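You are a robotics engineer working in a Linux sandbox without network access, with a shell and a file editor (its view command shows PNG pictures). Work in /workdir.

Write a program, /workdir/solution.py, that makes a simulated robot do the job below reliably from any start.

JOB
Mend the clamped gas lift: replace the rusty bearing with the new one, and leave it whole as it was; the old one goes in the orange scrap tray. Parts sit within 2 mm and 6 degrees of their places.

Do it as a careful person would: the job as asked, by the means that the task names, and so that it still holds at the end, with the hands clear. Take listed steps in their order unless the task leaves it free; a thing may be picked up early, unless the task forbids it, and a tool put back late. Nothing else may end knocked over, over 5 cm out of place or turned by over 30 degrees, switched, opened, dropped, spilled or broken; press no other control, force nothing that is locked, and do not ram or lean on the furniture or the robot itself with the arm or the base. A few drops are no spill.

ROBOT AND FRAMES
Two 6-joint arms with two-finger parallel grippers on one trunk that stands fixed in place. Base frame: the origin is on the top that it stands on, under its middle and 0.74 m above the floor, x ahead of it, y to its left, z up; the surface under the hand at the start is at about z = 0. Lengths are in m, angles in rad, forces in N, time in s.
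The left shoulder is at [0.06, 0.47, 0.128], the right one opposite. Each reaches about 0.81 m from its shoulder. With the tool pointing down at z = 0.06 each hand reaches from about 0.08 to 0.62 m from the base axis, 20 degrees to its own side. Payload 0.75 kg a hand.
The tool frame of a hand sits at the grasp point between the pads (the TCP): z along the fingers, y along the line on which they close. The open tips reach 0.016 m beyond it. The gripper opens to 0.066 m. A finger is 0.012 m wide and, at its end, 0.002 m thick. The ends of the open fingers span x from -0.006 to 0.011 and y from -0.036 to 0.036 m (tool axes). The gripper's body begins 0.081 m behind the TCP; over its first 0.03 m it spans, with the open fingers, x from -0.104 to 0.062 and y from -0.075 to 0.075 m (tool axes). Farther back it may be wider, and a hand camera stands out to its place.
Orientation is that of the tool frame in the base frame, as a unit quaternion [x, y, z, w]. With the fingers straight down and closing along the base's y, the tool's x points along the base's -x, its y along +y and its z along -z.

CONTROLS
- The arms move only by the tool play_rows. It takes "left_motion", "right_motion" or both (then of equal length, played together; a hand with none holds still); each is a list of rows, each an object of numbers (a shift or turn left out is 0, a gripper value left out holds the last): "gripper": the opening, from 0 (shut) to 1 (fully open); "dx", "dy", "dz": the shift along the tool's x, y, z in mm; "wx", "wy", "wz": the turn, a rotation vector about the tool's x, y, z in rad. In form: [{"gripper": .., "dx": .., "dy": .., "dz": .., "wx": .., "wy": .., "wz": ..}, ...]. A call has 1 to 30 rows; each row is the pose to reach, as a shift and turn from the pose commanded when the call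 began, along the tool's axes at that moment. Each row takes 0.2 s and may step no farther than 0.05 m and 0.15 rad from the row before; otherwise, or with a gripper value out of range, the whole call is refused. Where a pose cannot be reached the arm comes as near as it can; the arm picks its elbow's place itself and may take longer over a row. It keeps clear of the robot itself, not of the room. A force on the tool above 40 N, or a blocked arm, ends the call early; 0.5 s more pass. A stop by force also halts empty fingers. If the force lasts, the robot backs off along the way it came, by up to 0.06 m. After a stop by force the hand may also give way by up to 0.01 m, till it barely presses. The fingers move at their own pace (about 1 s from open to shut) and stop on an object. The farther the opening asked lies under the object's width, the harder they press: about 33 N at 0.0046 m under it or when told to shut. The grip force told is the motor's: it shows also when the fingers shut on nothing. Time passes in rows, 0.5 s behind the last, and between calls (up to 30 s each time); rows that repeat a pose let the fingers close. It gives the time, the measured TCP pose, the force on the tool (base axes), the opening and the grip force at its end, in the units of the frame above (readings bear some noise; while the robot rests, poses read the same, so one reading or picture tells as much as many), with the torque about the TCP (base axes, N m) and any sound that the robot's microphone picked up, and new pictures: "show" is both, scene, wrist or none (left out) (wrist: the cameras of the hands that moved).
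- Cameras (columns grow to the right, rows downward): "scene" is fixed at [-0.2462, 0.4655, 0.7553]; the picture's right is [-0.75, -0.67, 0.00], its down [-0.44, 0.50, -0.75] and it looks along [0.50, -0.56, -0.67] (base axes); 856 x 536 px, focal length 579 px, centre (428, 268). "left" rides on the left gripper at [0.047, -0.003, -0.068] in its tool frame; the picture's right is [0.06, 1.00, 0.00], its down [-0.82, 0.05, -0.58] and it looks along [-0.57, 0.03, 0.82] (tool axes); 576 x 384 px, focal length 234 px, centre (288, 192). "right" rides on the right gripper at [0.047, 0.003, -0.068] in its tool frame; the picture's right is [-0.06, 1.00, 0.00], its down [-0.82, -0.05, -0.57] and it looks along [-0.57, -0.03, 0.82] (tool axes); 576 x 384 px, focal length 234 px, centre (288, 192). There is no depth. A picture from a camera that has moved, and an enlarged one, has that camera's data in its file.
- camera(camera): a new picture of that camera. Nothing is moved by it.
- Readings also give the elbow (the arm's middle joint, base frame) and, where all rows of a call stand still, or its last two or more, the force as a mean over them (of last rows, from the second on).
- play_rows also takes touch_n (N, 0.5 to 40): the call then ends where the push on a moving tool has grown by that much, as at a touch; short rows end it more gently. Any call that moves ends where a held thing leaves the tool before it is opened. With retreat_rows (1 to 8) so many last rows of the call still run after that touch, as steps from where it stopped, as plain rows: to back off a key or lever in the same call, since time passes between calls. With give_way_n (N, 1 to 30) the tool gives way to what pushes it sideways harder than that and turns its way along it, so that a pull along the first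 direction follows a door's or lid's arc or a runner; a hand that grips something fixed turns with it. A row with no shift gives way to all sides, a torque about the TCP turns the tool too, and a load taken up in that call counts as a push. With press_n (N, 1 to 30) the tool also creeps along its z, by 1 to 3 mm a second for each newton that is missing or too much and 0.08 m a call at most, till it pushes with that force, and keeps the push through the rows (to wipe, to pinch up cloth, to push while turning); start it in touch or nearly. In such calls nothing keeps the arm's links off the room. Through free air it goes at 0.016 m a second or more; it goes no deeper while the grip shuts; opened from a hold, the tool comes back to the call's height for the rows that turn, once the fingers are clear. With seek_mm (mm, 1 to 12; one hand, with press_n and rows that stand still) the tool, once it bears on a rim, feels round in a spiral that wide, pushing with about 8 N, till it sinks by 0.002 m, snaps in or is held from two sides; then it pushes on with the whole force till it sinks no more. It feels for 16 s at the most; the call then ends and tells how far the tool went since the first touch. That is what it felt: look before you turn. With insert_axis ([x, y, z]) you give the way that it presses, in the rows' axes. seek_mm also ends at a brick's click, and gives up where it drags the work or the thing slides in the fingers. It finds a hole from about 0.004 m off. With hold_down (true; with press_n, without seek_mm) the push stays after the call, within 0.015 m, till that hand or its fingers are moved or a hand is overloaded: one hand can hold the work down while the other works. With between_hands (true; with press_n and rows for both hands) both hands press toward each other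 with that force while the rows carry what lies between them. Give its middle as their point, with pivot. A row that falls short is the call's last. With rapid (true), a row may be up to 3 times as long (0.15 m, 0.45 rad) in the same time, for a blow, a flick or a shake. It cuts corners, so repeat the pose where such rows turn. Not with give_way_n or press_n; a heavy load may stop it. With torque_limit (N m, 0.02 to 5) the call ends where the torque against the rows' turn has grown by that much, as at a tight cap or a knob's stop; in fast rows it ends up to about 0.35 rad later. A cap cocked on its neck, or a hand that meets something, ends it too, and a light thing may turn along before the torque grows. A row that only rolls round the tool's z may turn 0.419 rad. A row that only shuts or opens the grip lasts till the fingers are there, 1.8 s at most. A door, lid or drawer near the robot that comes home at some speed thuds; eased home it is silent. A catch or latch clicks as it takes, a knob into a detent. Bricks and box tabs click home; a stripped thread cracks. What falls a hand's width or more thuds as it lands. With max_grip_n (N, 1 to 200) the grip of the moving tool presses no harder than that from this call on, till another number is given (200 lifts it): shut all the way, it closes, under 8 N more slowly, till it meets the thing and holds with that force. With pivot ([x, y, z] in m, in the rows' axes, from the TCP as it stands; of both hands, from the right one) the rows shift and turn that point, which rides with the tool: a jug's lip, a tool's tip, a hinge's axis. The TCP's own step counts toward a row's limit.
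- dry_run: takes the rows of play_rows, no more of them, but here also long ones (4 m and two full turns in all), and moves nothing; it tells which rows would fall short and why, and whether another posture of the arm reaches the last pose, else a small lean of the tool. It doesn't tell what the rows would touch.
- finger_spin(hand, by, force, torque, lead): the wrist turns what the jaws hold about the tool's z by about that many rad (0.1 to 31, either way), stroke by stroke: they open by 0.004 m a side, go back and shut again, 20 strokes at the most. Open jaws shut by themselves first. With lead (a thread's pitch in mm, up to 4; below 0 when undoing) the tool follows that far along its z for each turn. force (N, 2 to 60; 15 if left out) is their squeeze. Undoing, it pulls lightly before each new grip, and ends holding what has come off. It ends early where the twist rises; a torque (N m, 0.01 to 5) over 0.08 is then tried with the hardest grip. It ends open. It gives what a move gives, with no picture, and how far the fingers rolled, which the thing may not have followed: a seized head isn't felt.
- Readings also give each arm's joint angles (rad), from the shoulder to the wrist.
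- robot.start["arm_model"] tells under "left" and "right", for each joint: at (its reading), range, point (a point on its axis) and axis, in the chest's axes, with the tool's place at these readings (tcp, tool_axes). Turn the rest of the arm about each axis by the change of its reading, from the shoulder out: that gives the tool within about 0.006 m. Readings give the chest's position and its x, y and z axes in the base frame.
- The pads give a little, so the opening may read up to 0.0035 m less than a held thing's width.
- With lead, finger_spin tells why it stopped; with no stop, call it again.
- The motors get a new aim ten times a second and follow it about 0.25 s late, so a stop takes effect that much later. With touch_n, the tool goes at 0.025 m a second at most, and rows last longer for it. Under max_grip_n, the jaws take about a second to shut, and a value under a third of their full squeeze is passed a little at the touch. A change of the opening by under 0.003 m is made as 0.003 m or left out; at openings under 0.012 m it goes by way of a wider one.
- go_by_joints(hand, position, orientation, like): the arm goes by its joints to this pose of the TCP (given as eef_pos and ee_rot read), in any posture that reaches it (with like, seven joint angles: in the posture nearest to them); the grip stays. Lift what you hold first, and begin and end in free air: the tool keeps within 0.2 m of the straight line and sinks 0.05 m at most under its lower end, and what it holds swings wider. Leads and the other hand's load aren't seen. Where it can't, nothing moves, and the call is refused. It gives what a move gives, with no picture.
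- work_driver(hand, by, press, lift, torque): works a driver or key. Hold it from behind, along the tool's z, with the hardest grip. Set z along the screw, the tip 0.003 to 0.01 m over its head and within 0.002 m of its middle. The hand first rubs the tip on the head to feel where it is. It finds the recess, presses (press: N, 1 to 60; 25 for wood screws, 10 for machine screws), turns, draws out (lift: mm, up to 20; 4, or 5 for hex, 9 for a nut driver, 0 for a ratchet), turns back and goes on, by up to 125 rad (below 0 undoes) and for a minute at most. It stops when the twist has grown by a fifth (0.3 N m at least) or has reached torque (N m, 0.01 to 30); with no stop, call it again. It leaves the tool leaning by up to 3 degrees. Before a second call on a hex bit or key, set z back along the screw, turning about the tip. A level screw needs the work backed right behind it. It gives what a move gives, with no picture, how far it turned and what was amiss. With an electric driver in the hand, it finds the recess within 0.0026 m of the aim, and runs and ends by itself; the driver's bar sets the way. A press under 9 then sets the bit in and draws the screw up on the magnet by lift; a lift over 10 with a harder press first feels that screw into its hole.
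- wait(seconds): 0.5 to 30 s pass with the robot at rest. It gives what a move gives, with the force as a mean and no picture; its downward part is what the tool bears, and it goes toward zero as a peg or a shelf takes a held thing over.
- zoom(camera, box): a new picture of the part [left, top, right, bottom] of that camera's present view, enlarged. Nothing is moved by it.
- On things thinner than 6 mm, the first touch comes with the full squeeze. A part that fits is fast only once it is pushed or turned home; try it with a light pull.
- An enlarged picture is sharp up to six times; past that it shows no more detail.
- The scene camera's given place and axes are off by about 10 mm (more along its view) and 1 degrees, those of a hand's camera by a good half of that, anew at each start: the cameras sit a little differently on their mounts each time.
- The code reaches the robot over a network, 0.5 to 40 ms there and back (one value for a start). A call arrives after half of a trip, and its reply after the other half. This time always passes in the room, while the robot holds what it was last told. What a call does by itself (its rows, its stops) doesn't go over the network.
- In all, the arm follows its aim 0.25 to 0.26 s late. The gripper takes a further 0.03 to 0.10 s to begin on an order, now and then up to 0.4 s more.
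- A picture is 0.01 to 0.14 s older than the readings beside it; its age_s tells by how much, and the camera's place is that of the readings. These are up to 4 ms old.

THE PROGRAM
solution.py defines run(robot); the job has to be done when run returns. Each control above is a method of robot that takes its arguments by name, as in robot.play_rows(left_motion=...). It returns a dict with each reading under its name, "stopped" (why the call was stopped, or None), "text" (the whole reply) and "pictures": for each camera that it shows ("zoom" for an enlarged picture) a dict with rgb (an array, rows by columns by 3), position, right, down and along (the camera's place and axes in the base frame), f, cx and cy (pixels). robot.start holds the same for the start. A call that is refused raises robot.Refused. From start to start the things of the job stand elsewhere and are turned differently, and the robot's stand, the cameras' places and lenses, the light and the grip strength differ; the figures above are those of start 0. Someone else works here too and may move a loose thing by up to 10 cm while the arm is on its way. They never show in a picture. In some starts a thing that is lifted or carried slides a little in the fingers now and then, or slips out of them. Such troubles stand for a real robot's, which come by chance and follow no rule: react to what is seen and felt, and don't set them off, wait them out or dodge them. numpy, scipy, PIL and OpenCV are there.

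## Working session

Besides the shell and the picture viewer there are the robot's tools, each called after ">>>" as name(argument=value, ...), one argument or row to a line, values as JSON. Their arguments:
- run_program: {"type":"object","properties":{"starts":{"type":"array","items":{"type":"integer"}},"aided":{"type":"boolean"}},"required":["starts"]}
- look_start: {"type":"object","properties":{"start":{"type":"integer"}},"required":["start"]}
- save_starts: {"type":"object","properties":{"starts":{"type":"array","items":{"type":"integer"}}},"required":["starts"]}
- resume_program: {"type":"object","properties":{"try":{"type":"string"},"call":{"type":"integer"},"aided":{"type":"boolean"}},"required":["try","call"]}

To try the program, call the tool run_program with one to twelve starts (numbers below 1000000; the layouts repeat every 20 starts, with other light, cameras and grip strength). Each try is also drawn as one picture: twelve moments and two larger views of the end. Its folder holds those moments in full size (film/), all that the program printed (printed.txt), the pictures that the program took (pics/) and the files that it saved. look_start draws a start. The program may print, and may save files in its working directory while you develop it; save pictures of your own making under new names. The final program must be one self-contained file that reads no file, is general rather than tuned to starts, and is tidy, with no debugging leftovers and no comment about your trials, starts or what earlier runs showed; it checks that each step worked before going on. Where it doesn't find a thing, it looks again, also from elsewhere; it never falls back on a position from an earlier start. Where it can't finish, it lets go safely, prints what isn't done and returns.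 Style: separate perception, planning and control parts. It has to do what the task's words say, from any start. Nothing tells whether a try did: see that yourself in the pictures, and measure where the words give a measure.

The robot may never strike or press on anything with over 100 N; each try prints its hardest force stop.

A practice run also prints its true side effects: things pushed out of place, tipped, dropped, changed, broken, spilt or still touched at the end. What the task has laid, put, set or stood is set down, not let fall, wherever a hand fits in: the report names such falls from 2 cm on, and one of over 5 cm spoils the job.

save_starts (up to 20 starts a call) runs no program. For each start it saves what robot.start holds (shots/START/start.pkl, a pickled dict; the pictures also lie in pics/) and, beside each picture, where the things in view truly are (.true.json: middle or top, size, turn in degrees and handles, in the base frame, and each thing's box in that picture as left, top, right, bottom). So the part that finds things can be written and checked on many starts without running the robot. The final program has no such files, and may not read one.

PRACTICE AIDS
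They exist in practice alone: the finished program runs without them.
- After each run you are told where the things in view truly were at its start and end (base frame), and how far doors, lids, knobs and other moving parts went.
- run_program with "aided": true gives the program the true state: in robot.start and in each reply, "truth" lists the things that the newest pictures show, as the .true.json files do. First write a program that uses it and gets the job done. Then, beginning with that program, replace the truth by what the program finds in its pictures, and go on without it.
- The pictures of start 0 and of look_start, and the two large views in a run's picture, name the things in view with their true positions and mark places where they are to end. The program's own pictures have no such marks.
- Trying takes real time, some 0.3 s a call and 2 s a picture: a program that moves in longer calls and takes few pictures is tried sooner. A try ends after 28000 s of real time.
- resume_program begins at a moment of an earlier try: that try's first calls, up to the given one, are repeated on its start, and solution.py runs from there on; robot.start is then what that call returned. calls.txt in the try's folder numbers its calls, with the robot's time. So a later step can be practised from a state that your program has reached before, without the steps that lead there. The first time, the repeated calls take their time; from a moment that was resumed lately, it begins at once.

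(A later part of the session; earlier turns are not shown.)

```bash
cd /workdir && cat src/20*.py
```

```text
# ---------------------------------------------------------------------------------------------------------
# Perception
# ---------------------------------------------------------------------------------------------------------

WORK_MIDDLE, WORK_REACH = np.array([0.3, 0.0, 0.0]), 0.45

Sighting = namedtuple("Sighting", "place axes share")


class View:
    """A picture, with the place and the axes of its camera in the base frame."""

    def __init__(self, picture, gains=None):
        self.rgb = np.asarray(picture["rgb"], np.float32)[..., :3]
        self.focal = float(picture["f"])
        self.middle = np.array([picture["cx"], picture["cy"]], float)
        self.position = np.array(picture["position"], float)
        self.axes = Rotation.from_matrix(
            np.column_stack([picture["right"], picture["down"], picture["along"]])).as_matrix()
        self.gains = self.balance() if gains is None else gains

    def project(self, points):
        local = (np.asarray(points) - self.position) @ self.axes
        return self.middle + self.focal * local[..., :2] / np.maximum(local[..., 2:], 1e-4)

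    def on_level(self, points, z):
        """Where the lines of sight to some points meet the height z."""
        rays = points - self.position
        return self.position + rays * (z - self.position[2]) / rays[..., 2:]

    def shows(self, points, margin=2):
        pixels = self.project(points)
        size = np.array(self.rgb.shape[1::-1])
        return np.all((pixels > margin) & (pixels < size - margin), axis=-1)

    def pixel_size(self, point):
        return float((np.asarray(point) - self.position) @ self.axes[:, 2]) / self.focal

    def sample(self, points, blur=0.0):
        """The colours at a two-dimensional array of points."""
        image = cv2.GaussianBlur(self.rgb, (0, 0), blur) if blur > 0.3 else self.rgb
        pixels = (self.project(points) - 0.5).astype(np.float32)
        return cv2.remap(image, pixels[..., 0], pixels[..., 1], cv2.INTER_LINEAR,
                         borderMode=cv2.BORDER_REPLICATE)

    def balance(self):
        """The gains that give the table, the bluest of the bright surfaces, its own colour."""
        colours = self.rgb[::4, ::4].reshape(-1, 3) + 1
        bright = colours[colours[:, 2] > 0.6 * np.percentile(colours[:, 2], 90)]
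        blue = bright[:, 1:].mean(1) / bright[:, 0]
        table = bright[blue > np.percentile(blue, 97) - 0.07]
        return (TABLE_COLOUR / np.median(table, axis=0)).astype(np.float32)

    def painted(self, points, paint):
        """Which of a two-dimensional array of points show a paint."""
        tones = cv2.cvtColor(self.sample(points, 0.7) * self.gains, cv2.COLOR_RGB2HSV)
        tones[..., 0] = (tones[..., 0] + 60) % 360 - 60
        low, high = np.array(PAINTS[paint]).T
        return np.all((tones >= low) & (tones <= high), axis=-1) & self.shows(points)


class Outline:
    """Points along an edge, each with the edge's direction and its outward normal."""

    def __init__(self, points, tangents, normals):
        self.points, self.tangents, self.normals = points, tangents, normals

    @staticmethod
    def circle(radius, count=96):
        angles = (np.arange(count) + 0.5) * 2 * np.pi / count
        normals = np.column_stack([np.cos(angles), np.sin(angles), 0 * angles])
        return Outline(radius * normals, np.cross(UP, normals), normals)

    @staticmethod
    def circles(rims):
        return Outline.join([Outline.circle(radius).placed(-below * UP) for radius, below in rims])

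    @staticmethod
    def line(start, end, normal, count):
        points = np.linspace(start, end, count)
        return Outline(points, np.tile(unit(points[-1] - points[0]), (count, 1)),
                       np.tile(np.asarray(normal, float), (count, 1)))

    @staticmethod
    def rectangle(size, corner=4 * MM):
        sides = []
        for across, along in ((0, 1), (1, 0)):
            reach = np.eye(3)[along] * (size[along] / 2 - corner)
            for normal in (np.eye(3)[across], -np.eye(3)[across]):
                middle = normal * size[across] / 2
                sides.append(Outline.line(middle - reach, middle + reach, normal, int(size[along] / (3 * MM))))
        return Outline.join(sides)

    @staticmethod
    def flank(radius, length):
        """A cylinder along z, as it is seen from the side of its x."""
        angles = np.linspace(-0.9, 0.9, 20)
        arc = np.column_stack([np.cos(angles), np.sin(angles), 0 * angles])
        edges = []
        for sign in (-1, 1):
            side = np.array([0, sign, 0])
            edges.append(Outline.line(radius * side - 0.38 * length * UP, radius * side + 0.38 * length * UP, side,
                                      int(16 * length / radius)))
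            edges.append(Outline(radius * arc + sign * length / 2 * UP, np.cross(UP, arc), 0 * arc + sign * UP))
        return Outline.join(edges)

    @staticmethod
    def join(outlines):
        return Outline(*(np.concatenate([getattr(o, name) for o in outlines])
                         for name in ("points", "tangents", "normals")))

    def placed(self, position, axes=np.eye(3)):
        return Outline(position + self.points @ axes.T, self.tangents @ axes.T, self.normals @ axes.T)


def level_grid(middle, half, step):
    offsets = np.arange(-int(half / step), int(half / step) + 1) * step
    x, y = np.meshgrid(offsets, offsets)
    return middle + np.stack([x, y, 0 * x], -1)


def edge_field(view, grid, step, paint=None):
    """How edge-like each grid point is, as the cosine and sine of twice the edge's direction; and its paint."""
    pixel = view.pixel_size(grid[len(grid) // 2, len(grid) // 2])
    image = np.sqrt(view.sample(grid, max(0.8, 0.7 * step / pixel)) + 10)
    dx = cv2.Sobel(image, cv2.CV_32F, 1, 0) / 8
    dy = cv2.Sobel(image, cv2.CV_32F, 0, 1) / 8
    field = np.stack([(dx * dx - dy * dy).sum(-1), 2 * (dx * dy).sum(-1)], -1)
    strength = np.linalg.norm(field, axis=-1, keepdims=True)
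    floor = max(12 * np.percentile(strength, 35), 0.004)
    gain = np.sqrt(strength) / (np.sqrt(strength) + np.sqrt(floor)) / (strength + floor)
    painted = view.painted(grid, paint) if paint else np.zeros(grid.shape[:2])
    return np.dstack([field * gain * view.shows(grid)[..., None], painted]).astype(np.float32)


def edge_scores(field, points, normals, step):
    """How well a field agrees with a level outline that has its paint inside, for its middle at each grid point."""
    half = int(1.03 * np.abs(points[:, :2]).max() / step) + 1
    kernel = np.zeros((2 * half + 1, 2 * half + 1, 3), np.float32)
    nx, ny = normals[:, :2].T
    edge = np.column_stack([nx * nx - ny * ny, 2 * nx * ny, 0 * nx])
    for scale, weights in ((1, edge), (0.97, 0.6 * UP), (1.03, -0.6 * UP)):
        columns, rows = np.round(scale * points[:, :2] / step).astype(int).T + half
        np.add.at(kernel, (rows, columns), weights / len(nx))
    return np.pad(cv2.matchTemplate(field, kernel, cv2.TM_CCORR), half)


def match_outline(view, outline, guess, search, depth, turns, step, paint=None):
    """The place near guess, and the one of some turns, at which an outline agrees best with the picture."""
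    shapes = [view.on_level(outline.placed(guess, axes).points, guess[2]) - guess for axes in turns]
    size = apart(shapes, np.zeros(3)).max()
    count = int(size * depth / (view.position[2] - guess[2]) / step + 0.7)
    grid = level_grid(guess, 1.04 * (size + count * step) + search + 3 * step, step)
    field, near = edge_field(view, grid, step, paint), apart(grid, guess) <= search + step
    best = (-1.0, guess, turns[0])
    for axes, points in zip(turns, shapes):
        for scale in 1 + step / size * np.arange(-count, count + 1):
            scores = edge_scores(field, scale * points, outline.normals @ axes.T, step) * near
            if scores.max() > best[0]:
                seen = grid[np.unravel_index(scores.argmax(), scores.shape)]
                best = (scores.max(), view.position + (seen - view.position) / scale, axes)
    return best[1:]


def trace_edges(view, outline, reach, darker_inside):
    """Looks for the edge near each point of an outline.

    Gives which points have one, and for each the normal of the plane through the camera and that
    edge, and the shift along this normal that brings the point into the plane."""
    step = 0.4 * view.pixel_size(outline.points.mean(0))
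    across = np.arange(-int(reach / step) - 10, int(reach / step) + 11) * step
    lines = outline.points[:, None] + across[:, None] * outline.normals[:, None]
    colours = sum(view.sample(lines + k * step * outline.tangents[:, None]) for k in (-6, -3, 0, 3, 6)) / 5
    slope = ndimage.gaussian_filter1d(colours, 2.5, axis=1, order=1)[:, 9:-9]
    slope = slope.mean(-1) if darker_inside else np.linalg.norm(slope, axis=-1)
    peak = slope[:, 1:-1].argmax(1) + 1
    before, top, after = (slope[np.arange(len(peak)), peak + k] for k in (-1, 0, 1))
    found = (top > 0.5) & (top > before) & (top >= after) & view.shows(outline.points)
    fine = 0.5 * (before - after) / np.minimum(before - 2 * top + after, -1e-6)
    edges = outline.points + (across[9:-9][peak] + step * np.clip(fine, -1, 1))[:, None] * outline.normals
    planes = unit(np.cross(edges - view.position, outline.tangents))
    return found, planes, ((view.position - outline.points) * planes).sum(1)


def robust_solve(rows, values, noise, prior):
    """Solves rows @ x = values, discounting outliers; prior is the expected size of each x."""
    weights = np.ones(len(values))
    for spread in (8, 4, 2, 1, 1, 1):
        normal = rows.T @ (rows * weights[:, None]) + np.diag((noise / np.asarray(prior)) ** 2)
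        x = np.linalg.solve(normal, rows.T @ (weights * values))
        weights = 1 / (1 + ((rows @ x - values) / (spread * noise)) ** 2) ** 2
    return x


def fit_outline(view, outline, place, axes, reaches, shift, tilt, darker_inside=False, layers=1):
    """Moves an outline onto its edges, by about shift and tilt at most; tells the share of it that lies on one.

    Of an outline in several layers, such as the rims of a chamfer, any layer counts."""
    start, start_axes = place, axes
    prior = np.concatenate([np.broadcast_to(shift, 3), np.broadcast_to(tilt, 3)])
    noise = 0.7 * view.pixel_size(outline.placed(place, axes).points.mean(0))
    change = np.zeros(6)
    for reach in reaches:
        placed = outline.placed(place, axes)
        found, planes, gaps = trace_edges(view, placed, reach, darker_inside)
        rows = np.hstack([planes, np.cross(placed.points - place, planes)])
        change = robust_solve(rows[found], (gaps + rows @ change)[found], noise, prior)
        place, axes = start + change[:3], turn(change[3:]) @ start_axes
    found, _, gaps = trace_edges(view, outline.placed(place, axes), reaches[-1], darker_inside)
    on_edge = found & (np.abs(gaps) < 1.5 * noise + 0.1 * MM)
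    return Sighting(place, axes, float(on_edge.reshape(layers, -1).any(0).mean()))


UPRIGHT = [np.eye(3)]
LEANING = UPRIGHT + [turn(np.radians(tilt) * heading(azimuth)) for tilt in (15, 24, 32, 40, 50, 60)
                     for azimuth in np.radians(range(0, 360, 20))]
LYING = [turn(np.pi / 2 * heading(azimuth)) for azimuth in np.radians(range(0, 180, 3))]
UPTURNED = [turn([np.pi, 0, 0])]


def tilt_of(axes):
    return np.arccos(np.clip(axes[2, 2], -1, 1))


def is_lying(axes):
    return abs(axes[2, 2]) < 0.1


def paint_share(view, paint, outlines):
    return view.painted(np.array([outline.points for outline in outlines]), paint).mean()


def rings(sighting, inner, outer):
    return [Outline.circle(radius, 24).placed(sighting.place, sighting.axes) for radius in np.linspace(inner, outer, 5)]


def find_face(view, part, guess, search, depth, turns):
    """A part's upper face: it has the part's paint, and a clear rim or another paint round it. Or None."""
    outline, radius = Outline.circles(part.rims), part.rims[0, 0]
    step = max(1.3 * view.pixel_size(guess), 0.16 * MM)
    top, axes = match_outline(view, outline, guess, search, depth, turns, step, part.paint)
    seen = fit_outline(view, outline, top, axes, (2 * step, 1.5 * step, 1.5 * step), (MM, MM, 0.3 * depth),
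                       1e-6 if turns is UPRIGHT else 0.1, layers=len(part.rims))
    inside = paint_share(view, part.paint, rings(seen, 0.5 * radius, 0.92 * radius))
    outside = paint_share(view, part.paint, rings(seen, 1.15 * part.radius, 1.4 * part.radius))
    if inside < 0.35 or seen.share < (0.65 if outside > 0.5 * inside and part is not STEEL else 0.5):
        return None
    middle, border = (view.sample(np.array([ring.points for ring in rings(seen, a * radius, b * radius)])).mean() + 15
                      for a, b in ((0.25, 0.4), (0.82, 0.92)))
    return seen._replace(axes=UPTURNED[0]) if part.hollow and middle < 0.7 * border else seen


def find_flank(view, part, guess, search, depth, turns):
    """The highest point over the middle of a part that lies on its side. Or None."""
    middle = guess - part.radius * UP
    sides = [(axes[:, 2], unit(np.cross(axes[:, 2], view.position - middle))) for axes in turns]
    turns = [np.column_stack([np.cross(side, axis), side, axis]) for axis, side in sides]
    outline = Outline.flank(part.radius, part.height)
    step = max(1.3 * view.pixel_size(middle), part.height / 80, 0.16 * MM)
    middle, axes = match_outline(view, outline, middle, search, depth, turns, step, part.paint)
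    seen = fit_outline(view, outline, middle, axes, (3 * step, 2 * step, 1.5 * step), (MM, MM, 0.3 * depth),
                       (1e-6, 1e-6, 0.1))
    inner = Outline.flank(0.7 * part.radius, 0.6 * part.height).placed(seen.place, seen.axes)
    if seen.share < 0.6 or paint_share(view, part.paint, [inner]) < 0.5:
        return None
    return seen._replace(place=seen.place + part.radius * UP)


def find_part(view, part, guess, search, depth, turns=UPRIGHT):
    """A part's top within search of guess and within depth of its height, turned in about one of these ways."""
    return (find_flank if is_lying(turns[0]) else find_face)(view, part, guess, search, depth, turns)


def find_rectangle(view, guess, size, search, yaws):
    """The middle and the axes of a nearly level rectangle near guess."""
    outline = Outline.rectangle(size)
    middle, axes = match_outline(view, outline, guess, search, 8 * MM, [turn(yaw * UP) for yaw in yaws], 1.5 * MM)
    return fit_outline(view, outline, middle, axes, (5 * MM, 3 * MM, 2 * MM, 1.5 * MM, 1.2 * MM), 0.01, 0.05)


def find_patch(view, paint, near, within, area, gap=0.0):
    """The patch of a paint, at the height of near, that comes closest to an area; None if none is like it.

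    Pieces within gap of each other are one. Its axes follow its longer side; its share tells how close it comes."""
    step = np.sqrt(area) / 30
    grid = level_grid(near, within, step)
    mask = cv2.morphologyEx(view.painted(grid, paint).astype(np.uint8), cv2.MORPH_OPEN, np.ones((3, 3)))
    mask = cv2.morphologyEx(mask, cv2.MORPH_CLOSE, np.ones((5 + 2 * int(gap / step / 2),) * 2))
    patches = []
    for contour in cv2.findContours(mask, cv2.RETR_EXTERNAL, cv2.CHAIN_APPROX_NONE)[0]:
        ratio = max(cv2.contourArea(cv2.convexHull(contour)), 1) * step ** 2 / area
        middle, (length, width), yaw = cv2.minAreaRect(contour)
        patches.append(Sighting(grid[0, 0] + step * np.append(middle, 0),
                                turn(np.radians(yaw + 90 * (width > length)) * UP), min(ratio, 1 / ratio)))
    return max((patch for patch in patches if patch.share > 0.45), key=lambda patch: patch.share, default=None)


def find_board(view, near=WORK_MIDDLE, within=WORK_REACH):
    return find_patch(view, "wood", at_height(near, BOARD_HEIGHT), within, np.prod(BOARD_SIZE))


def find_tray(view, near=WORK_MIDDLE, within=WORK_REACH, gap=0.0):
    return find_patch(view, "orange", at_height(near, 0.8 * TRAY_HEIGHT), within, np.prod(TRAY_SIZE), gap)


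def find_lift(view):
    """The tip of the whole lift's rod, from the red cap on the black tube; None if the view doesn't show them."""
    grid = level_grid(WORK_MIDDLE + ROD_HEIGHT * UP, WORK_REACH, 3 * MM)
    across = 0.7 * TUBE.radius * unit(np.cross(grid - view.position + 1e-6, UP))
    tube = np.mean([view.painted(grid - below * UP + side * across, TUBE.paint)
                    for below in (0.03, 0.06, 0.09, 0.12) for side in (-1, 1)], axis=0)
    scores = ndimage.uniform_filter(view.painted(grid, CAP.paint) * tube, 6)
    best = np.unravel_index(scores.argmax(), scores.shape)
    return Sighting(grid[best], np.eye(3), scores[best]) if scores[best] > 0.35 else None


def spot_part(view, part, near, within):
    """The places in a wide view where a part may be, the likeliest and nearest first."""
    step = max(view.pixel_size(near), MM)
    grid = level_grid(near, within + 1.1 * part.radius, step)
    rim = Outline.circle(part.radius)
    edges = edge_scores(edge_field(view, grid, step), rim.points, rim.normals, step)
    paint = ndimage.uniform_filter(view.painted(grid, part.paint).astype(float), int(1.6 * part.radius / step))
    scores = (edges + 0.1) * (paint + 0.05) * (paint > 0.15)
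    peaks = (scores == ndimage.maximum_filter(scores, int(2 * part.radius / step))) & (scores > 0.045)
    places = grid[peaks]
    return places[np.argsort(apart(places, near) - 0.3 * scores[peaks])][:6]


def map_table(views, step=5 * MM):
    """A grid over the table with a mask of where it is bare, and points on the leaflet, which leans away."""
    grid = level_grid(WORK_MIDDLE, 0.7, step)
    bare = np.any([view.painted(grid, "table") for view in views], axis=0)
    paper = np.any([view.painted(grid, "paper") for view in views], axis=0) & ~bare & (grid[..., 0] > 0.2)
    paper = ndimage.binary_opening(ndimage.binary_closing(paper, np.ones((3, 3))), np.ones((4, 4)))
    sheet = grid + np.minimum(2.5 * step * paper.cumsum(1), LEAFLET_HEIGHT)[..., None] * UP
    return (grid, ndimage.median_filter(bare, 3)), sheet[::3, ::3][paper[::3, ::3]]


FINGER_CORNER = np.array([-5 * MM, 0.0, 16 * MM])
FINGER_TIP_WIDTH = 10 * MM
PAD_THICKNESS = 0.5 * MM
FINGER_UNDERSIDE = unit(np.array([-0.165, 0.0, -1.0]))


def finger_outline(opening):
    """The tip edge and the lower edge of both pads, in the tool frame."""
    edges = []
    for side in (-1, 1):
        corner = FINGER_CORNER + [0, side * (opening / 2 + PAD_THICKNESS), 0]
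        tip = np.array([FINGER_TIP_WIDTH, 0, 0])
        edges.append(Outline.line(corner + 0.1 * tip, corner + 0.9 * tip, [0, -side, 0], 20))
        edges.append(Outline.line(corner + 2 * MM * FINGER_UNDERSIDE, corner + 26 * MM * FINGER_UNDERSIDE,
                                  [0, -side, 0], 24))
    return Outline.join(edges)


def find_fingers(view, tcp, axes, opening):
    """The tool's place and axes as the picture shows them."""
    fingers = finger_outline(opening)
    outline = fingers.placed(tcp, axes)
    steps = np.arange(-20, 21, 1.6) * MM
    shifts = np.stack(np.meshgrid(steps, steps, steps), -1).reshape(-1, 3) @ view.axes.T
    points, normals = outline.points[::3], outline.normals[::3]
    inside, outside = (view.sample(shifts[:, None] + points + k * 1.2 * MM * normals, 2).mean(-1) for k in (-1, 1))
    contrast = np.clip((outside - inside) / (outside + inside + 1), 0, 0.4).mean(1)
    return fit_outline(view, fingers, tcp + shifts[contrast.argmax()], axes,
                       (2.5 * MM, 1.5 * MM, MM, 0.6 * MM), 0.02, 0.003, darker_inside=True)
```

```bash
cd /workdir && cat src/30*.py src/40*.py
```

```text
# ---------------------------------------------------------------------------------------------------------
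# Planning
# ---------------------------------------------------------------------------------------------------------

PITCH = np.radians(30)        # of the fingers from the upright
FAR_PITCH = np.radians(40)    # the left hand's at the lift, which is near the end of its reach
LEAST_SWING = np.radians(20)  # between hand and arm, seen from above: the wrist's roll ends short of none
CRUISE = 0.25                 # the height at which hands and loads pass over the lift
TUCK = 0.3                    # the distance from the shoulder at which a hand swings round it
NEAREST_BERTH = 0.28          # from the shoulder
REACH = 0.58                  # from the shoulder
FULL_OPENING = 66 * MM


def ahead(axes):
    """The level direction in which the fingers lean."""
    return unit(np.cross(UP, axes[:, 1]))


def pitch_of(axes):
    return np.arctan2(axes[:, 2] @ ahead(axes), -axes[2, 2])


def tool_axes(azimuth, pitch=PITCH):
    """Fingers pointing down and leaning toward azimuth, the camera on top."""
    z = np.sin(pitch) * heading(azimuth) - np.cos(pitch) * UP
    x = np.cos(pitch) * heading(azimuth) + np.sin(pitch) * UP
    return np.column_stack([x, np.cross(z, x), z])


class Chain:
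    """The kinematics of one arm, from the model that the robot tells."""

    def __init__(self, model, chest):
        self.used = [i for i, axis in enumerate(model["axis"]) if np.linalg.norm(axis) > 0.5]
        self.at = np.array(model["at"])[self.used]
        self.limits = np.array(model["range"])[self.used]
        self.points = np.array(model["point"])[self.used] + chest
        self.directions = unit(np.array(model["axis"])[self.used])
        self.tcp = np.array(model["tcp"]) + chest
        self.axes = Rotation.from_matrix(np.array(model["tool_axes"]).T).as_matrix()
        self.shoulder = self.points[0]
        self.inward = -np.sign(self.shoulder[1])

    def forward(self, angles):
        """The TCP, the tool's axes, the Jacobian and the joints' places."""
        rotation, shift, points, directions = np.eye(3), np.zeros(3), [], []
        for point, direction, angle in zip(self.points, self.directions, angles - self.at):
            points.append(rotation @ point + shift)
            directions.append(rotation @ direction)
            step = turn(direction * angle)
            shift = shift + rotation @ (point - step @ point)
            rotation = rotation @ step
        tcp = rotation @ self.tcp + shift
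        points, directions = np.array(points), np.array(directions)
        return tcp, rotation @ self.axes, np.vstack([np.cross(directions, tcp - points).T, directions.T]), points

    def inverse(self, tcp, axes, seed):
        """The joint angles near seed for a pose, and by how much they miss it."""
        angles, weights = np.array(seed, float), np.array([1, 1, 1, 0.2, 0.2, 0.2])
        for _ in range(60):
            now, now_axes, jacobian, _ = self.forward(angles)
            miss = weights * np.concatenate([tcp - now, turn_of(axes @ now_axes.T)])
            if np.linalg.norm(miss) < 2e-6:
                break
            jacobian = jacobian * weights[:, None]
            step = np.linalg.solve(jacobian.T @ jacobian + 1e-5 * np.eye(6), jacobian.T @ miss)
            angles = np.clip(angles + step * min(1, 0.3 / np.abs(step).max()), *self.limits.T)
        return angles, float(np.linalg.norm(miss))

    def azimuth(self, point):
        return float(np.arctan2(point[1] - self.shoulder[1], point[0] - self.shoulder[0]))

    def swing(self, point, axes):
        """The angle from the arm to the hand, seen from above."""
        return wrap(self.azimuth(self.shoulder + ahead(axes)) - self.azimuth(point))

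    def stance(self, point, pitch=PITCH):
        """The usual axes of the tool at a point."""
        return tool_axes(self.azimuth(point) + self.inward * LEAST_SWING, pitch)

    def polar(self, point, axes):
        return np.array([apart(point, self.shoulder), self.azimuth(point), point[2], self.swing(point, axes),
                         pitch_of(axes)])

    def pose(self, distance, azimuth, z, swing, pitch=PITCH):
        return at_height(self.shoulder + distance * heading(azimuth), z), tool_axes(azimuth + swing, pitch)

    def lookout(self, azimuth, z=CRUISE):
        """A pose with the arm drawn in, turned by azimuth from straight ahead toward the other arm."""
        return self.pose(TUCK, self.inward * azimuth, z, self.inward * LEAST_SWING)

    def posture(self, tcp, axes):
        """The joint angles for a pose with the elbow up and the wrist bent down, and by how much they miss it."""
        swing = self.inward * self.swing(tcp, axes)
        seed = [self.inward * self.azimuth(tcp), 0.2, 1.2, 0.2 * np.sign(swing), 1.1, wrap(np.pi - swing)]
        return self.inverse(tcp, axes, seed)

    def reaches(self, point, axes):
        """Whether a pose lies well within the joints' ranges and away from the stretched wrist."""
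        angles, miss = self.posture(point - axes @ FINGER_CORNER, axes)
        return miss < 1e-4 and np.abs(self.limits.T - angles).min() > 0.04 and angles[4] > 0.2

    def slack(self, angles):
        """How far each joint sags behind its command, and how far friction holds it back."""
        joints = self.forward(angles)[3]
        shoulder = 0.0015 + 0.084 * apart(joints[4], joints[0]) ** 2
        return (np.array([0, -shoulder, -0.008, 0.0023 * np.sign(angles[3]), -0.0015, 0]),
                np.array([0.0022, 0.0035 + 0.52 * shoulder, 0.0088, 0.0035, 0.0045, 0.002]))

    def route(self, start, goal):
        """Poses from one polar pose to another: up first, and round the shoulder with the arm drawn in."""
        corners = [start, np.array([*start[:2], goal[2], *start[3:]])]
        if abs(goal[1] - start[1]) > 0.5:
            corners += [np.array([TUCK, end[1], goal[2], end[3], PITCH]) for end in (start, goal)]
        corners.append(goal)
        poses = []
        for a, b in zip(corners, corners[1:]):
            change = b - a
            length = np.linalg.norm(change[:3] * [1, max(a[0], b[0]), 1])
            count = int(max(length / 0.03, abs(change[1] + change[3]) / 0.12, abs(change[4]) / 0.06)) + 1
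            poses += [self.pose(*(a + change * k / count)) for k in range(1, count + 1)]
        return poses


class Lean:
    """How far a tool truly leans from its reading in any posture, as follows from the postures that were measured.

    The lean is taken to come from an offset in each joint and in the tool's mount, and a little from elsewhere."""

    def __init__(self, chain):
        self.chain, self.measured, self.weights = chain, [], []

    def sources(self, angles):
        _, axes, jacobian, _ = self.chain.forward(angles)
        return angles, np.hstack([jacobian[3:5], 0.5 * axes[:2]])

    @staticmethod
    def likeness(a, b):
        return a[1] @ b[1].T + 0.1 * np.exp(-2 * np.sum((a[0] - b[0]) ** 2)) * np.eye(2)

    def learn(self, angles, skew):
        self.measured = [(sources, lean) for sources, lean in self.measured
                         if np.linalg.norm(sources[0] - angles) > 0.3]
        self.measured.append((self.sources(angles), turn_of(skew)[:2]))
        sources, leans = zip(*self.measured)
        gram = np.block([[self.likeness(a, b) for b in sources] for a in sources])
        self.weights = np.linalg.solve(gram + 0.002 * np.eye(len(gram)), np.concatenate(leans)).reshape(-1, 2)

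    def skew(self, angles):
        """The rotation from the tool's axes as read to its true ones."""
        here, lean = self.sources(angles), np.zeros(3)
        for (sources, _), weight in zip(self.measured, self.weights):
            lean[:2] += self.likeness(here, sources) @ weight
        return turn(lean)


def hand_points(opening):
    """Points on the fingers, the gripper's body and the camera in the tool frame, and the room that each needs."""
    fingers = [FINGER_CORNER + [x, side * (opening / 2 + y), -back]
               for back in np.array([0, 6, 12, 20, 32, 50]) * MM for side in (-1, 1)
               for x in np.linspace(-0.165 * back, FINGER_TIP_WIDTH + 0.3 * back, 3)
               for y in (0, 2 * MM + 0.3 * back)]
    rail = [(x, y, -0.075) for x in (-0.025, 0, 0.025) for y in np.linspace(-0.075, 0.075, 9)]
    housing = [(x, y, -0.095) for x in np.linspace(-0.104, -0.04, 5) for y in np.linspace(-0.03, 0.03, 5)]
    camera = [(x, y, -0.06) for x in (0.04, 0.065) for y in (-0.025, 0, 0.025)]
    wrist = [(x, y, z) for x in (-0.04, 0.04) for y in (-0.035, 0, 0.035) for z in np.linspace(-0.25, -0.12, 5)]
    body = rail + housing + camera + wrist
    return np.array(fingers + body), np.repeat([5 * MM, 20 * MM], [len(fingers), len(body)])


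def crowding(point, axes, opening, obstacles, caution=1.0):
    """How much the obstacles (x, y, radius, top) take of the room round a hand: none at 0, all at 1."""
    points, room = hand_points(opening)
    points = point + (points - FINGER_CORNER) @ axes.T
    gaps = np.maximum(apart(points[:, None], obstacles[:, :3]) - obstacles[:, 2], points[:, 2:] - obstacles[:, 3])
    return max(0.0, 1 - (gaps / room[:, None]).min(initial=caution) / caution)


def rank_stances(chain, point, opening, obstacles, shunned, normal=UP):
    """The axes with which a hand can work at a point, the best first.

    The best ones are unlike the shunned ones, and close along the level line of a face with the given normal."""
    stances = []
    for swing in np.arange(LEAST_SWING, 2.1, np.radians(5)):
        for side in (1, -1):
            axes = tool_axes(chain.azimuth(point) + side * chain.inward * swing)
            crowd = crowding(point, axes, opening, obstacles)
            if crowd < 1.3 and chain.reaches(point, axes) and chain.reaches(at_height(point, CRUISE), axes):
                tried = sum(axes[:, 1] @ other[:, 1] > np.cos(0.2) for other in shunned)
                slant = abs(normal @ axes[:, 1])
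                stances.append((crowd + 0.15 * swing + 0.1 * (side < 0) + 0.3 * tried + 2 * slant, axes))
    return [axes for _, axes in sorted(stances, key=lambda stance: stance[0])]


def rank_berths(chains, grid, bare, wish, obstacles, part):
    """Spots of bare table where a part can wait with room for the hands of these arms, those nearest to wish first."""
    room = ndimage.distance_transform_edt(np.pad(bare, 1))[1:-1, 1:-1] * apart(grid[0, 0], grid[0, 1])
    spots = grid[::2, ::2][room[::2, ::2] > part.radius + 0.018]
    for chain in chains:
        spots = spots[(apart(spots, chain.shoulder) > NEAREST_BERTH) & (apart(spots, chain.shoulder) < REACH)]
    spots = spots[(apart(spots[:, None], obstacles[:, :3]) - obstacles[:, 2]).min(1) > part.radius + 0.03]
    for spot in spots[np.argsort(apart(spots, wish))]:
        point, near = spot + part.hang * UP, obstacles[apart(obstacles[:, :3], spot) < 0.25]
        if all(crowding(point, chain.stance(spot), part.opening, near, 1.3) == 0
               and chain.reaches(point, chain.stance(spot)) for chain in chains):
            yield spot


# ---------------------------------------------------------------------------------------------------------
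# Control
# ---------------------------------------------------------------------------------------------------------

TOUCH_FORCE = 13  # what the joints' friction alone doesn't show
PRESS_FORCE = 28  # drives the cap home


class Arm:
    """One arm. Its poses are those of the point between the lowest corners of the two pads."""

    def __init__(self, robot, side):
        self.robot, self.side = robot, side
        self.chain = Chain(robot.start["arm_model"][side], np.array(robot.start["chest position"]))
        self.lean = Lean(self.chain)
        self.bias = np.zeros(3)
        self.load, self.width, self.gains = None, 0.0, None
        self.take(robot.start)
        self.commanded = self.tcp, self.read_axes
        view = View(robot.start["pictures"][side])
        self.told_mount = self.read_axes.T @ (view.position - self.tcp), self.read_axes.T @ view.axes
        self.mount = self.told_mount

    def take(self, reply):
        self.tcp = np.array(reply[self.side + "_eef_pos"])
        self.read_axes = Rotation.from_quat(reply[self.side + "_ee_rot"]).as_matrix()
        self.angles = np.array(reply[self.side + "_joint angles"])[self.chain.used]
        self.opening = reply[self.side + "_grip_width"]
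        self.push = reply[self.side + "_ft_force"][2]

    @property
    def axes(self):
        return self.lean.skew(self.angles) @ self.read_axes

    @property
    def point(self):
        return self.tcp + self.axes @ FINGER_CORNER

    def look(self, middle=None, half=None):
        """A view from the hand, of everything or of what lies within half of middle, with the camera's true pose."""
        if middle is None:
            view = View(self.robot.camera(camera=self.side)["pictures"][self.side], self.gains)
        else:
            reply = self.robot.zoom(camera=self.side, box=self.box(middle, half))
            view = View(reply["pictures"]["zoom"], self.gains)
        self.read_axes = view.axes @ self.told_mount[1].T
        self.tcp = view.position - self.read_axes @ self.told_mount[0]
        view.position, view.axes = self.tcp + self.axes @ self.mount[0], self.axes @ self.mount[1]
        return view

    def box(self, middle, half):
        told = self.robot.start["pictures"][self.side]
        local = (self.axes.T @ (middle - self.tcp) - self.mount[0]) @ self.mount[1]
        size, depth = np.array(told["rgb"].shape[1::-1], float), max(local[2], 0.02)
        reach = size / 2 * np.clip(2 * told["f"] * half / depth / size[1], 1 / 6, 1)
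        pixel = np.clip(np.array([told["cx"], told["cy"]]) + told["f"] * local[:2] / depth, reach, size - reach)
        return np.concatenate([pixel - reach, pixel + reach]).tolist()

    def calibrate(self):
        """Measures the camera's colour cast on the table, and its place on the hand against the fingers."""
        self.gains = self.look().balance()
        view = self.look(self.point, 0.042)
        fingers = find_fingers(view, self.tcp, self.axes, self.opening)
        if fingers.share > 0.6:
            self.mount = fingers.axes.T @ (view.position - fingers.place), fingers.axes.T @ view.axes
        return fingers.share > 0.6

    def level(self, up, point):
        """Learns that what seems to be the direction up is upright; gives where a point seen just now then is."""
        change = turn(np.cross(up, UP))
        self.lean.learn(self.angles, change @ self.lean.skew(self.angles))
        return self.tcp + change @ (point - self.tcp)

    def rows(self, poses):
        tcp, axes = self.commanded
        return [dict(zip(("dx", "dy", "dz", "wx", "wy", "wz"),
                         np.concatenate([axes.T @ (p - tcp) / MM, turn_of(axes.T @ a)]).tolist())) for p, a in poses]

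    def play(self, poses, opening=None, **options):
        """Sends poses of the TCP as rows."""
        rows = self.rows(poses)
        if opening is not None:
            rows = [dict(row, gripper=float(np.clip(opening / FULL_OPENING, 0, 1))) for row in rows]
        reply = self.robot.play_rows(**{self.side + "_motion": rows}, **options)
        self.take(reply)
        self.commanded = poses[-1]
        trouble = reply["stopped"] or next((name for name in reply if "out of reach" in name), None)
        if self.load and self.opening < self.width - 7 * MM or "left the tool" in (trouble or ""):
            self.load, trouble = None, "it has slipped out of the fingers"
        if trouble:
            self.commanded = self.tcp, self.read_axes
            self.swing_to(self.point, self.axes)
            raise Mishap(trouble)

    def command(self, point, axes, angles, friction=0.0, lead=1.0):
        """The pose to ask for, so that the soft joints come to a pose; and their angles there."""
        tcp, read_axes = point - axes @ FINGER_CORNER, self.lean.skew(angles).T @ axes
        goal, _ = self.chain.inverse(tcp, read_axes, angles)
        sag, drag = self.chain.slack(goal)
        extra = self.chain.forward(goal)[2] @ (sag + lead * drag * np.clip((goal - angles) * friction, -1, 1))
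        weight = self.load.sag * UP if self.load else 0
        return (tcp + self.bias + weight + extra[:3], turn(extra[3:]) @ read_axes), goal

    def swing_to(self, point, axes):
        """Goes to a pose by the joints, through free air."""
        (tcp, read_axes), angles = self.command(point, axes, self.chain.posture(point, axes)[0])
        like = np.zeros(7)
        like[self.chain.used] = angles
        try:
            self.take(self.robot.go_by_joints(hand=self.side, position=tcp.tolist(), like=like.tolist(),
                                              orientation=Rotation.from_matrix(read_axes).as_quat().tolist()))
        except self.robot.Refused as refusal:
            raise Mishap(str(refusal)) from refusal
        self.commanded = tcp, read_axes

    def follow(self, path, opening=None, lead=1.0):
        """Goes through poses, leading each joint by its friction while it moves."""
        angles, _ = self.chain.inverse(self.tcp, self.read_axes, self.angles)
        poses = [self.commanded]
        for point, axes in path:
            pose, angles = self.command(point, axes, angles, len(path) / 0.0012, lead)
            poses += self.steps(poses[-1], pose)
        poses += [poses[-1], self.command(*path[-1], angles)[0]]
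        for first in range(1, len(poses), 30):
            self.play(poses[first:first + 30], opening)

    @staticmethod
    def steps(start, end, shift=0.045, angle=0.14):
        """Poses that lead from one pose to another in steps no longer than shift and angle."""
        rotation = turn_of(end[1] @ start[1].T)
        count = int(max(np.linalg.norm(end[0] - start[0]) / shift, np.linalg.norm(rotation) / angle)) + 1
        return [(start[0] + (end[0] - start[0]) * k, turn(rotation * k) @ start[1])
                for k in np.arange(1, count + 1) / count]

    def move(self, point, axes, step=0.025, opening=None, lead=1.0):
        """Goes straight to a pose."""
        self.follow(self.steps((self.point, self.axes), (point, axes), step, 0.1), opening, lead)

    def settle(self, point, axes, level=0.8 * MM, height=MM, step=0.015, opening=None):
        """Goes to a pose and corrects until it is within level and height of it, more gently after an overshoot."""
        lead = 1.0
        for _ in range(8):
            before = point - self.point
            self.move(point, axes, step, opening, lead)
            miss = point - self.point
            if self.push > 1.5 * TOUCH_FORCE and miss[2] < 0:
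                raise Mishap("something is in the way")
            if miss @ before < -0.5 * before @ before:
                lead *= 0.75
            else:
                self.bias += np.clip(0.7 * miss - 0.35 * np.clip(miss, -1.5 * MM, 1.5 * MM), -3 * MM, 3 * MM)
                self.bias = np.clip(self.bias, -12 * MM, 12 * MM)
            if np.hypot(*miss[:2]) < level and abs(miss[2]) < height:
                break
        if np.linalg.norm(miss) > max(4 * MM, 2 * height):
            raise Mishap("the hand doesn't get to its place")

    def sink(self, point, axes, stride, lag=4.5 * MM, force=TOUCH_FORCE):
        """Goes down to a point, stride by stride; tells whether it got there, held up by less than lag and force."""
        for z in np.append(np.arange(self.point[2] - stride, point[2] + MM, -stride), point[2]):
            self.move(at_height(point, z), axes, step=max(stride / 5, 1.5 * MM))
            if self.point[2] - z > lag + (self.load.sag if self.load else 0) or self.push > force:
                return False
            self.bias += 0.4 * np.clip(at_height(point - self.point, 0), -MM, MM)
        return True

    def can_reach(self, point, axes):
        """Whether the robot lets the hand come down to a pose, with some room to spare toward the shoulder."""
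        point = point - 0.015 * heading(self.chain.azimuth(point)) - 8 * MM * UP
        poses = [self.command(p, axes, self.chain.posture(p, axes)[0])[0] for p in (point + 0.1 * UP, point)]
        text = self.robot.dry_run(**{self.side + "_motion": self.rows(poses)})["text"]
        return "fall short" not in text or (self.must_flip(point, axes) and "another posture" in text)

    def must_flip(self, point, axes):
        return self.chain.swing(point, axes) * self.chain.swing(self.point, self.axes) < 0

    def travel(self, point, axes, opening=None):
        """Goes to the cruising height over a point."""
        height = CRUISE + (max(self.load.hang - 0.02, 0) if self.load else 0)
        goal = self.chain.polar(at_height(point, height), axes)
        if self.must_flip(point, axes):
            start = self.chain.polar(self.point, self.axes)
            aloft = np.array([TUCK, start[1], height, np.sign(start[3]) * LEAST_SWING, PITCH])
            self.follow(self.chain.route(start, aloft))
            self.swing_to(*self.chain.pose(*aloft[:3], -aloft[3]))
        self.follow(self.chain.route(self.chain.polar(self.point, self.axes), goal), opening)

    def grip(self, part, squeeze):
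        self.play([self.commanded] * 4, 0, max_grip_n=squeeze)
        self.load, self.width = part, self.opening

    def release(self, opening):
        """Stops pushing and opens the fingers where they are."""
        self.load = None
        self.play([self.commanded] * 2, opening)
        self.move(self.point, self.axes)
```

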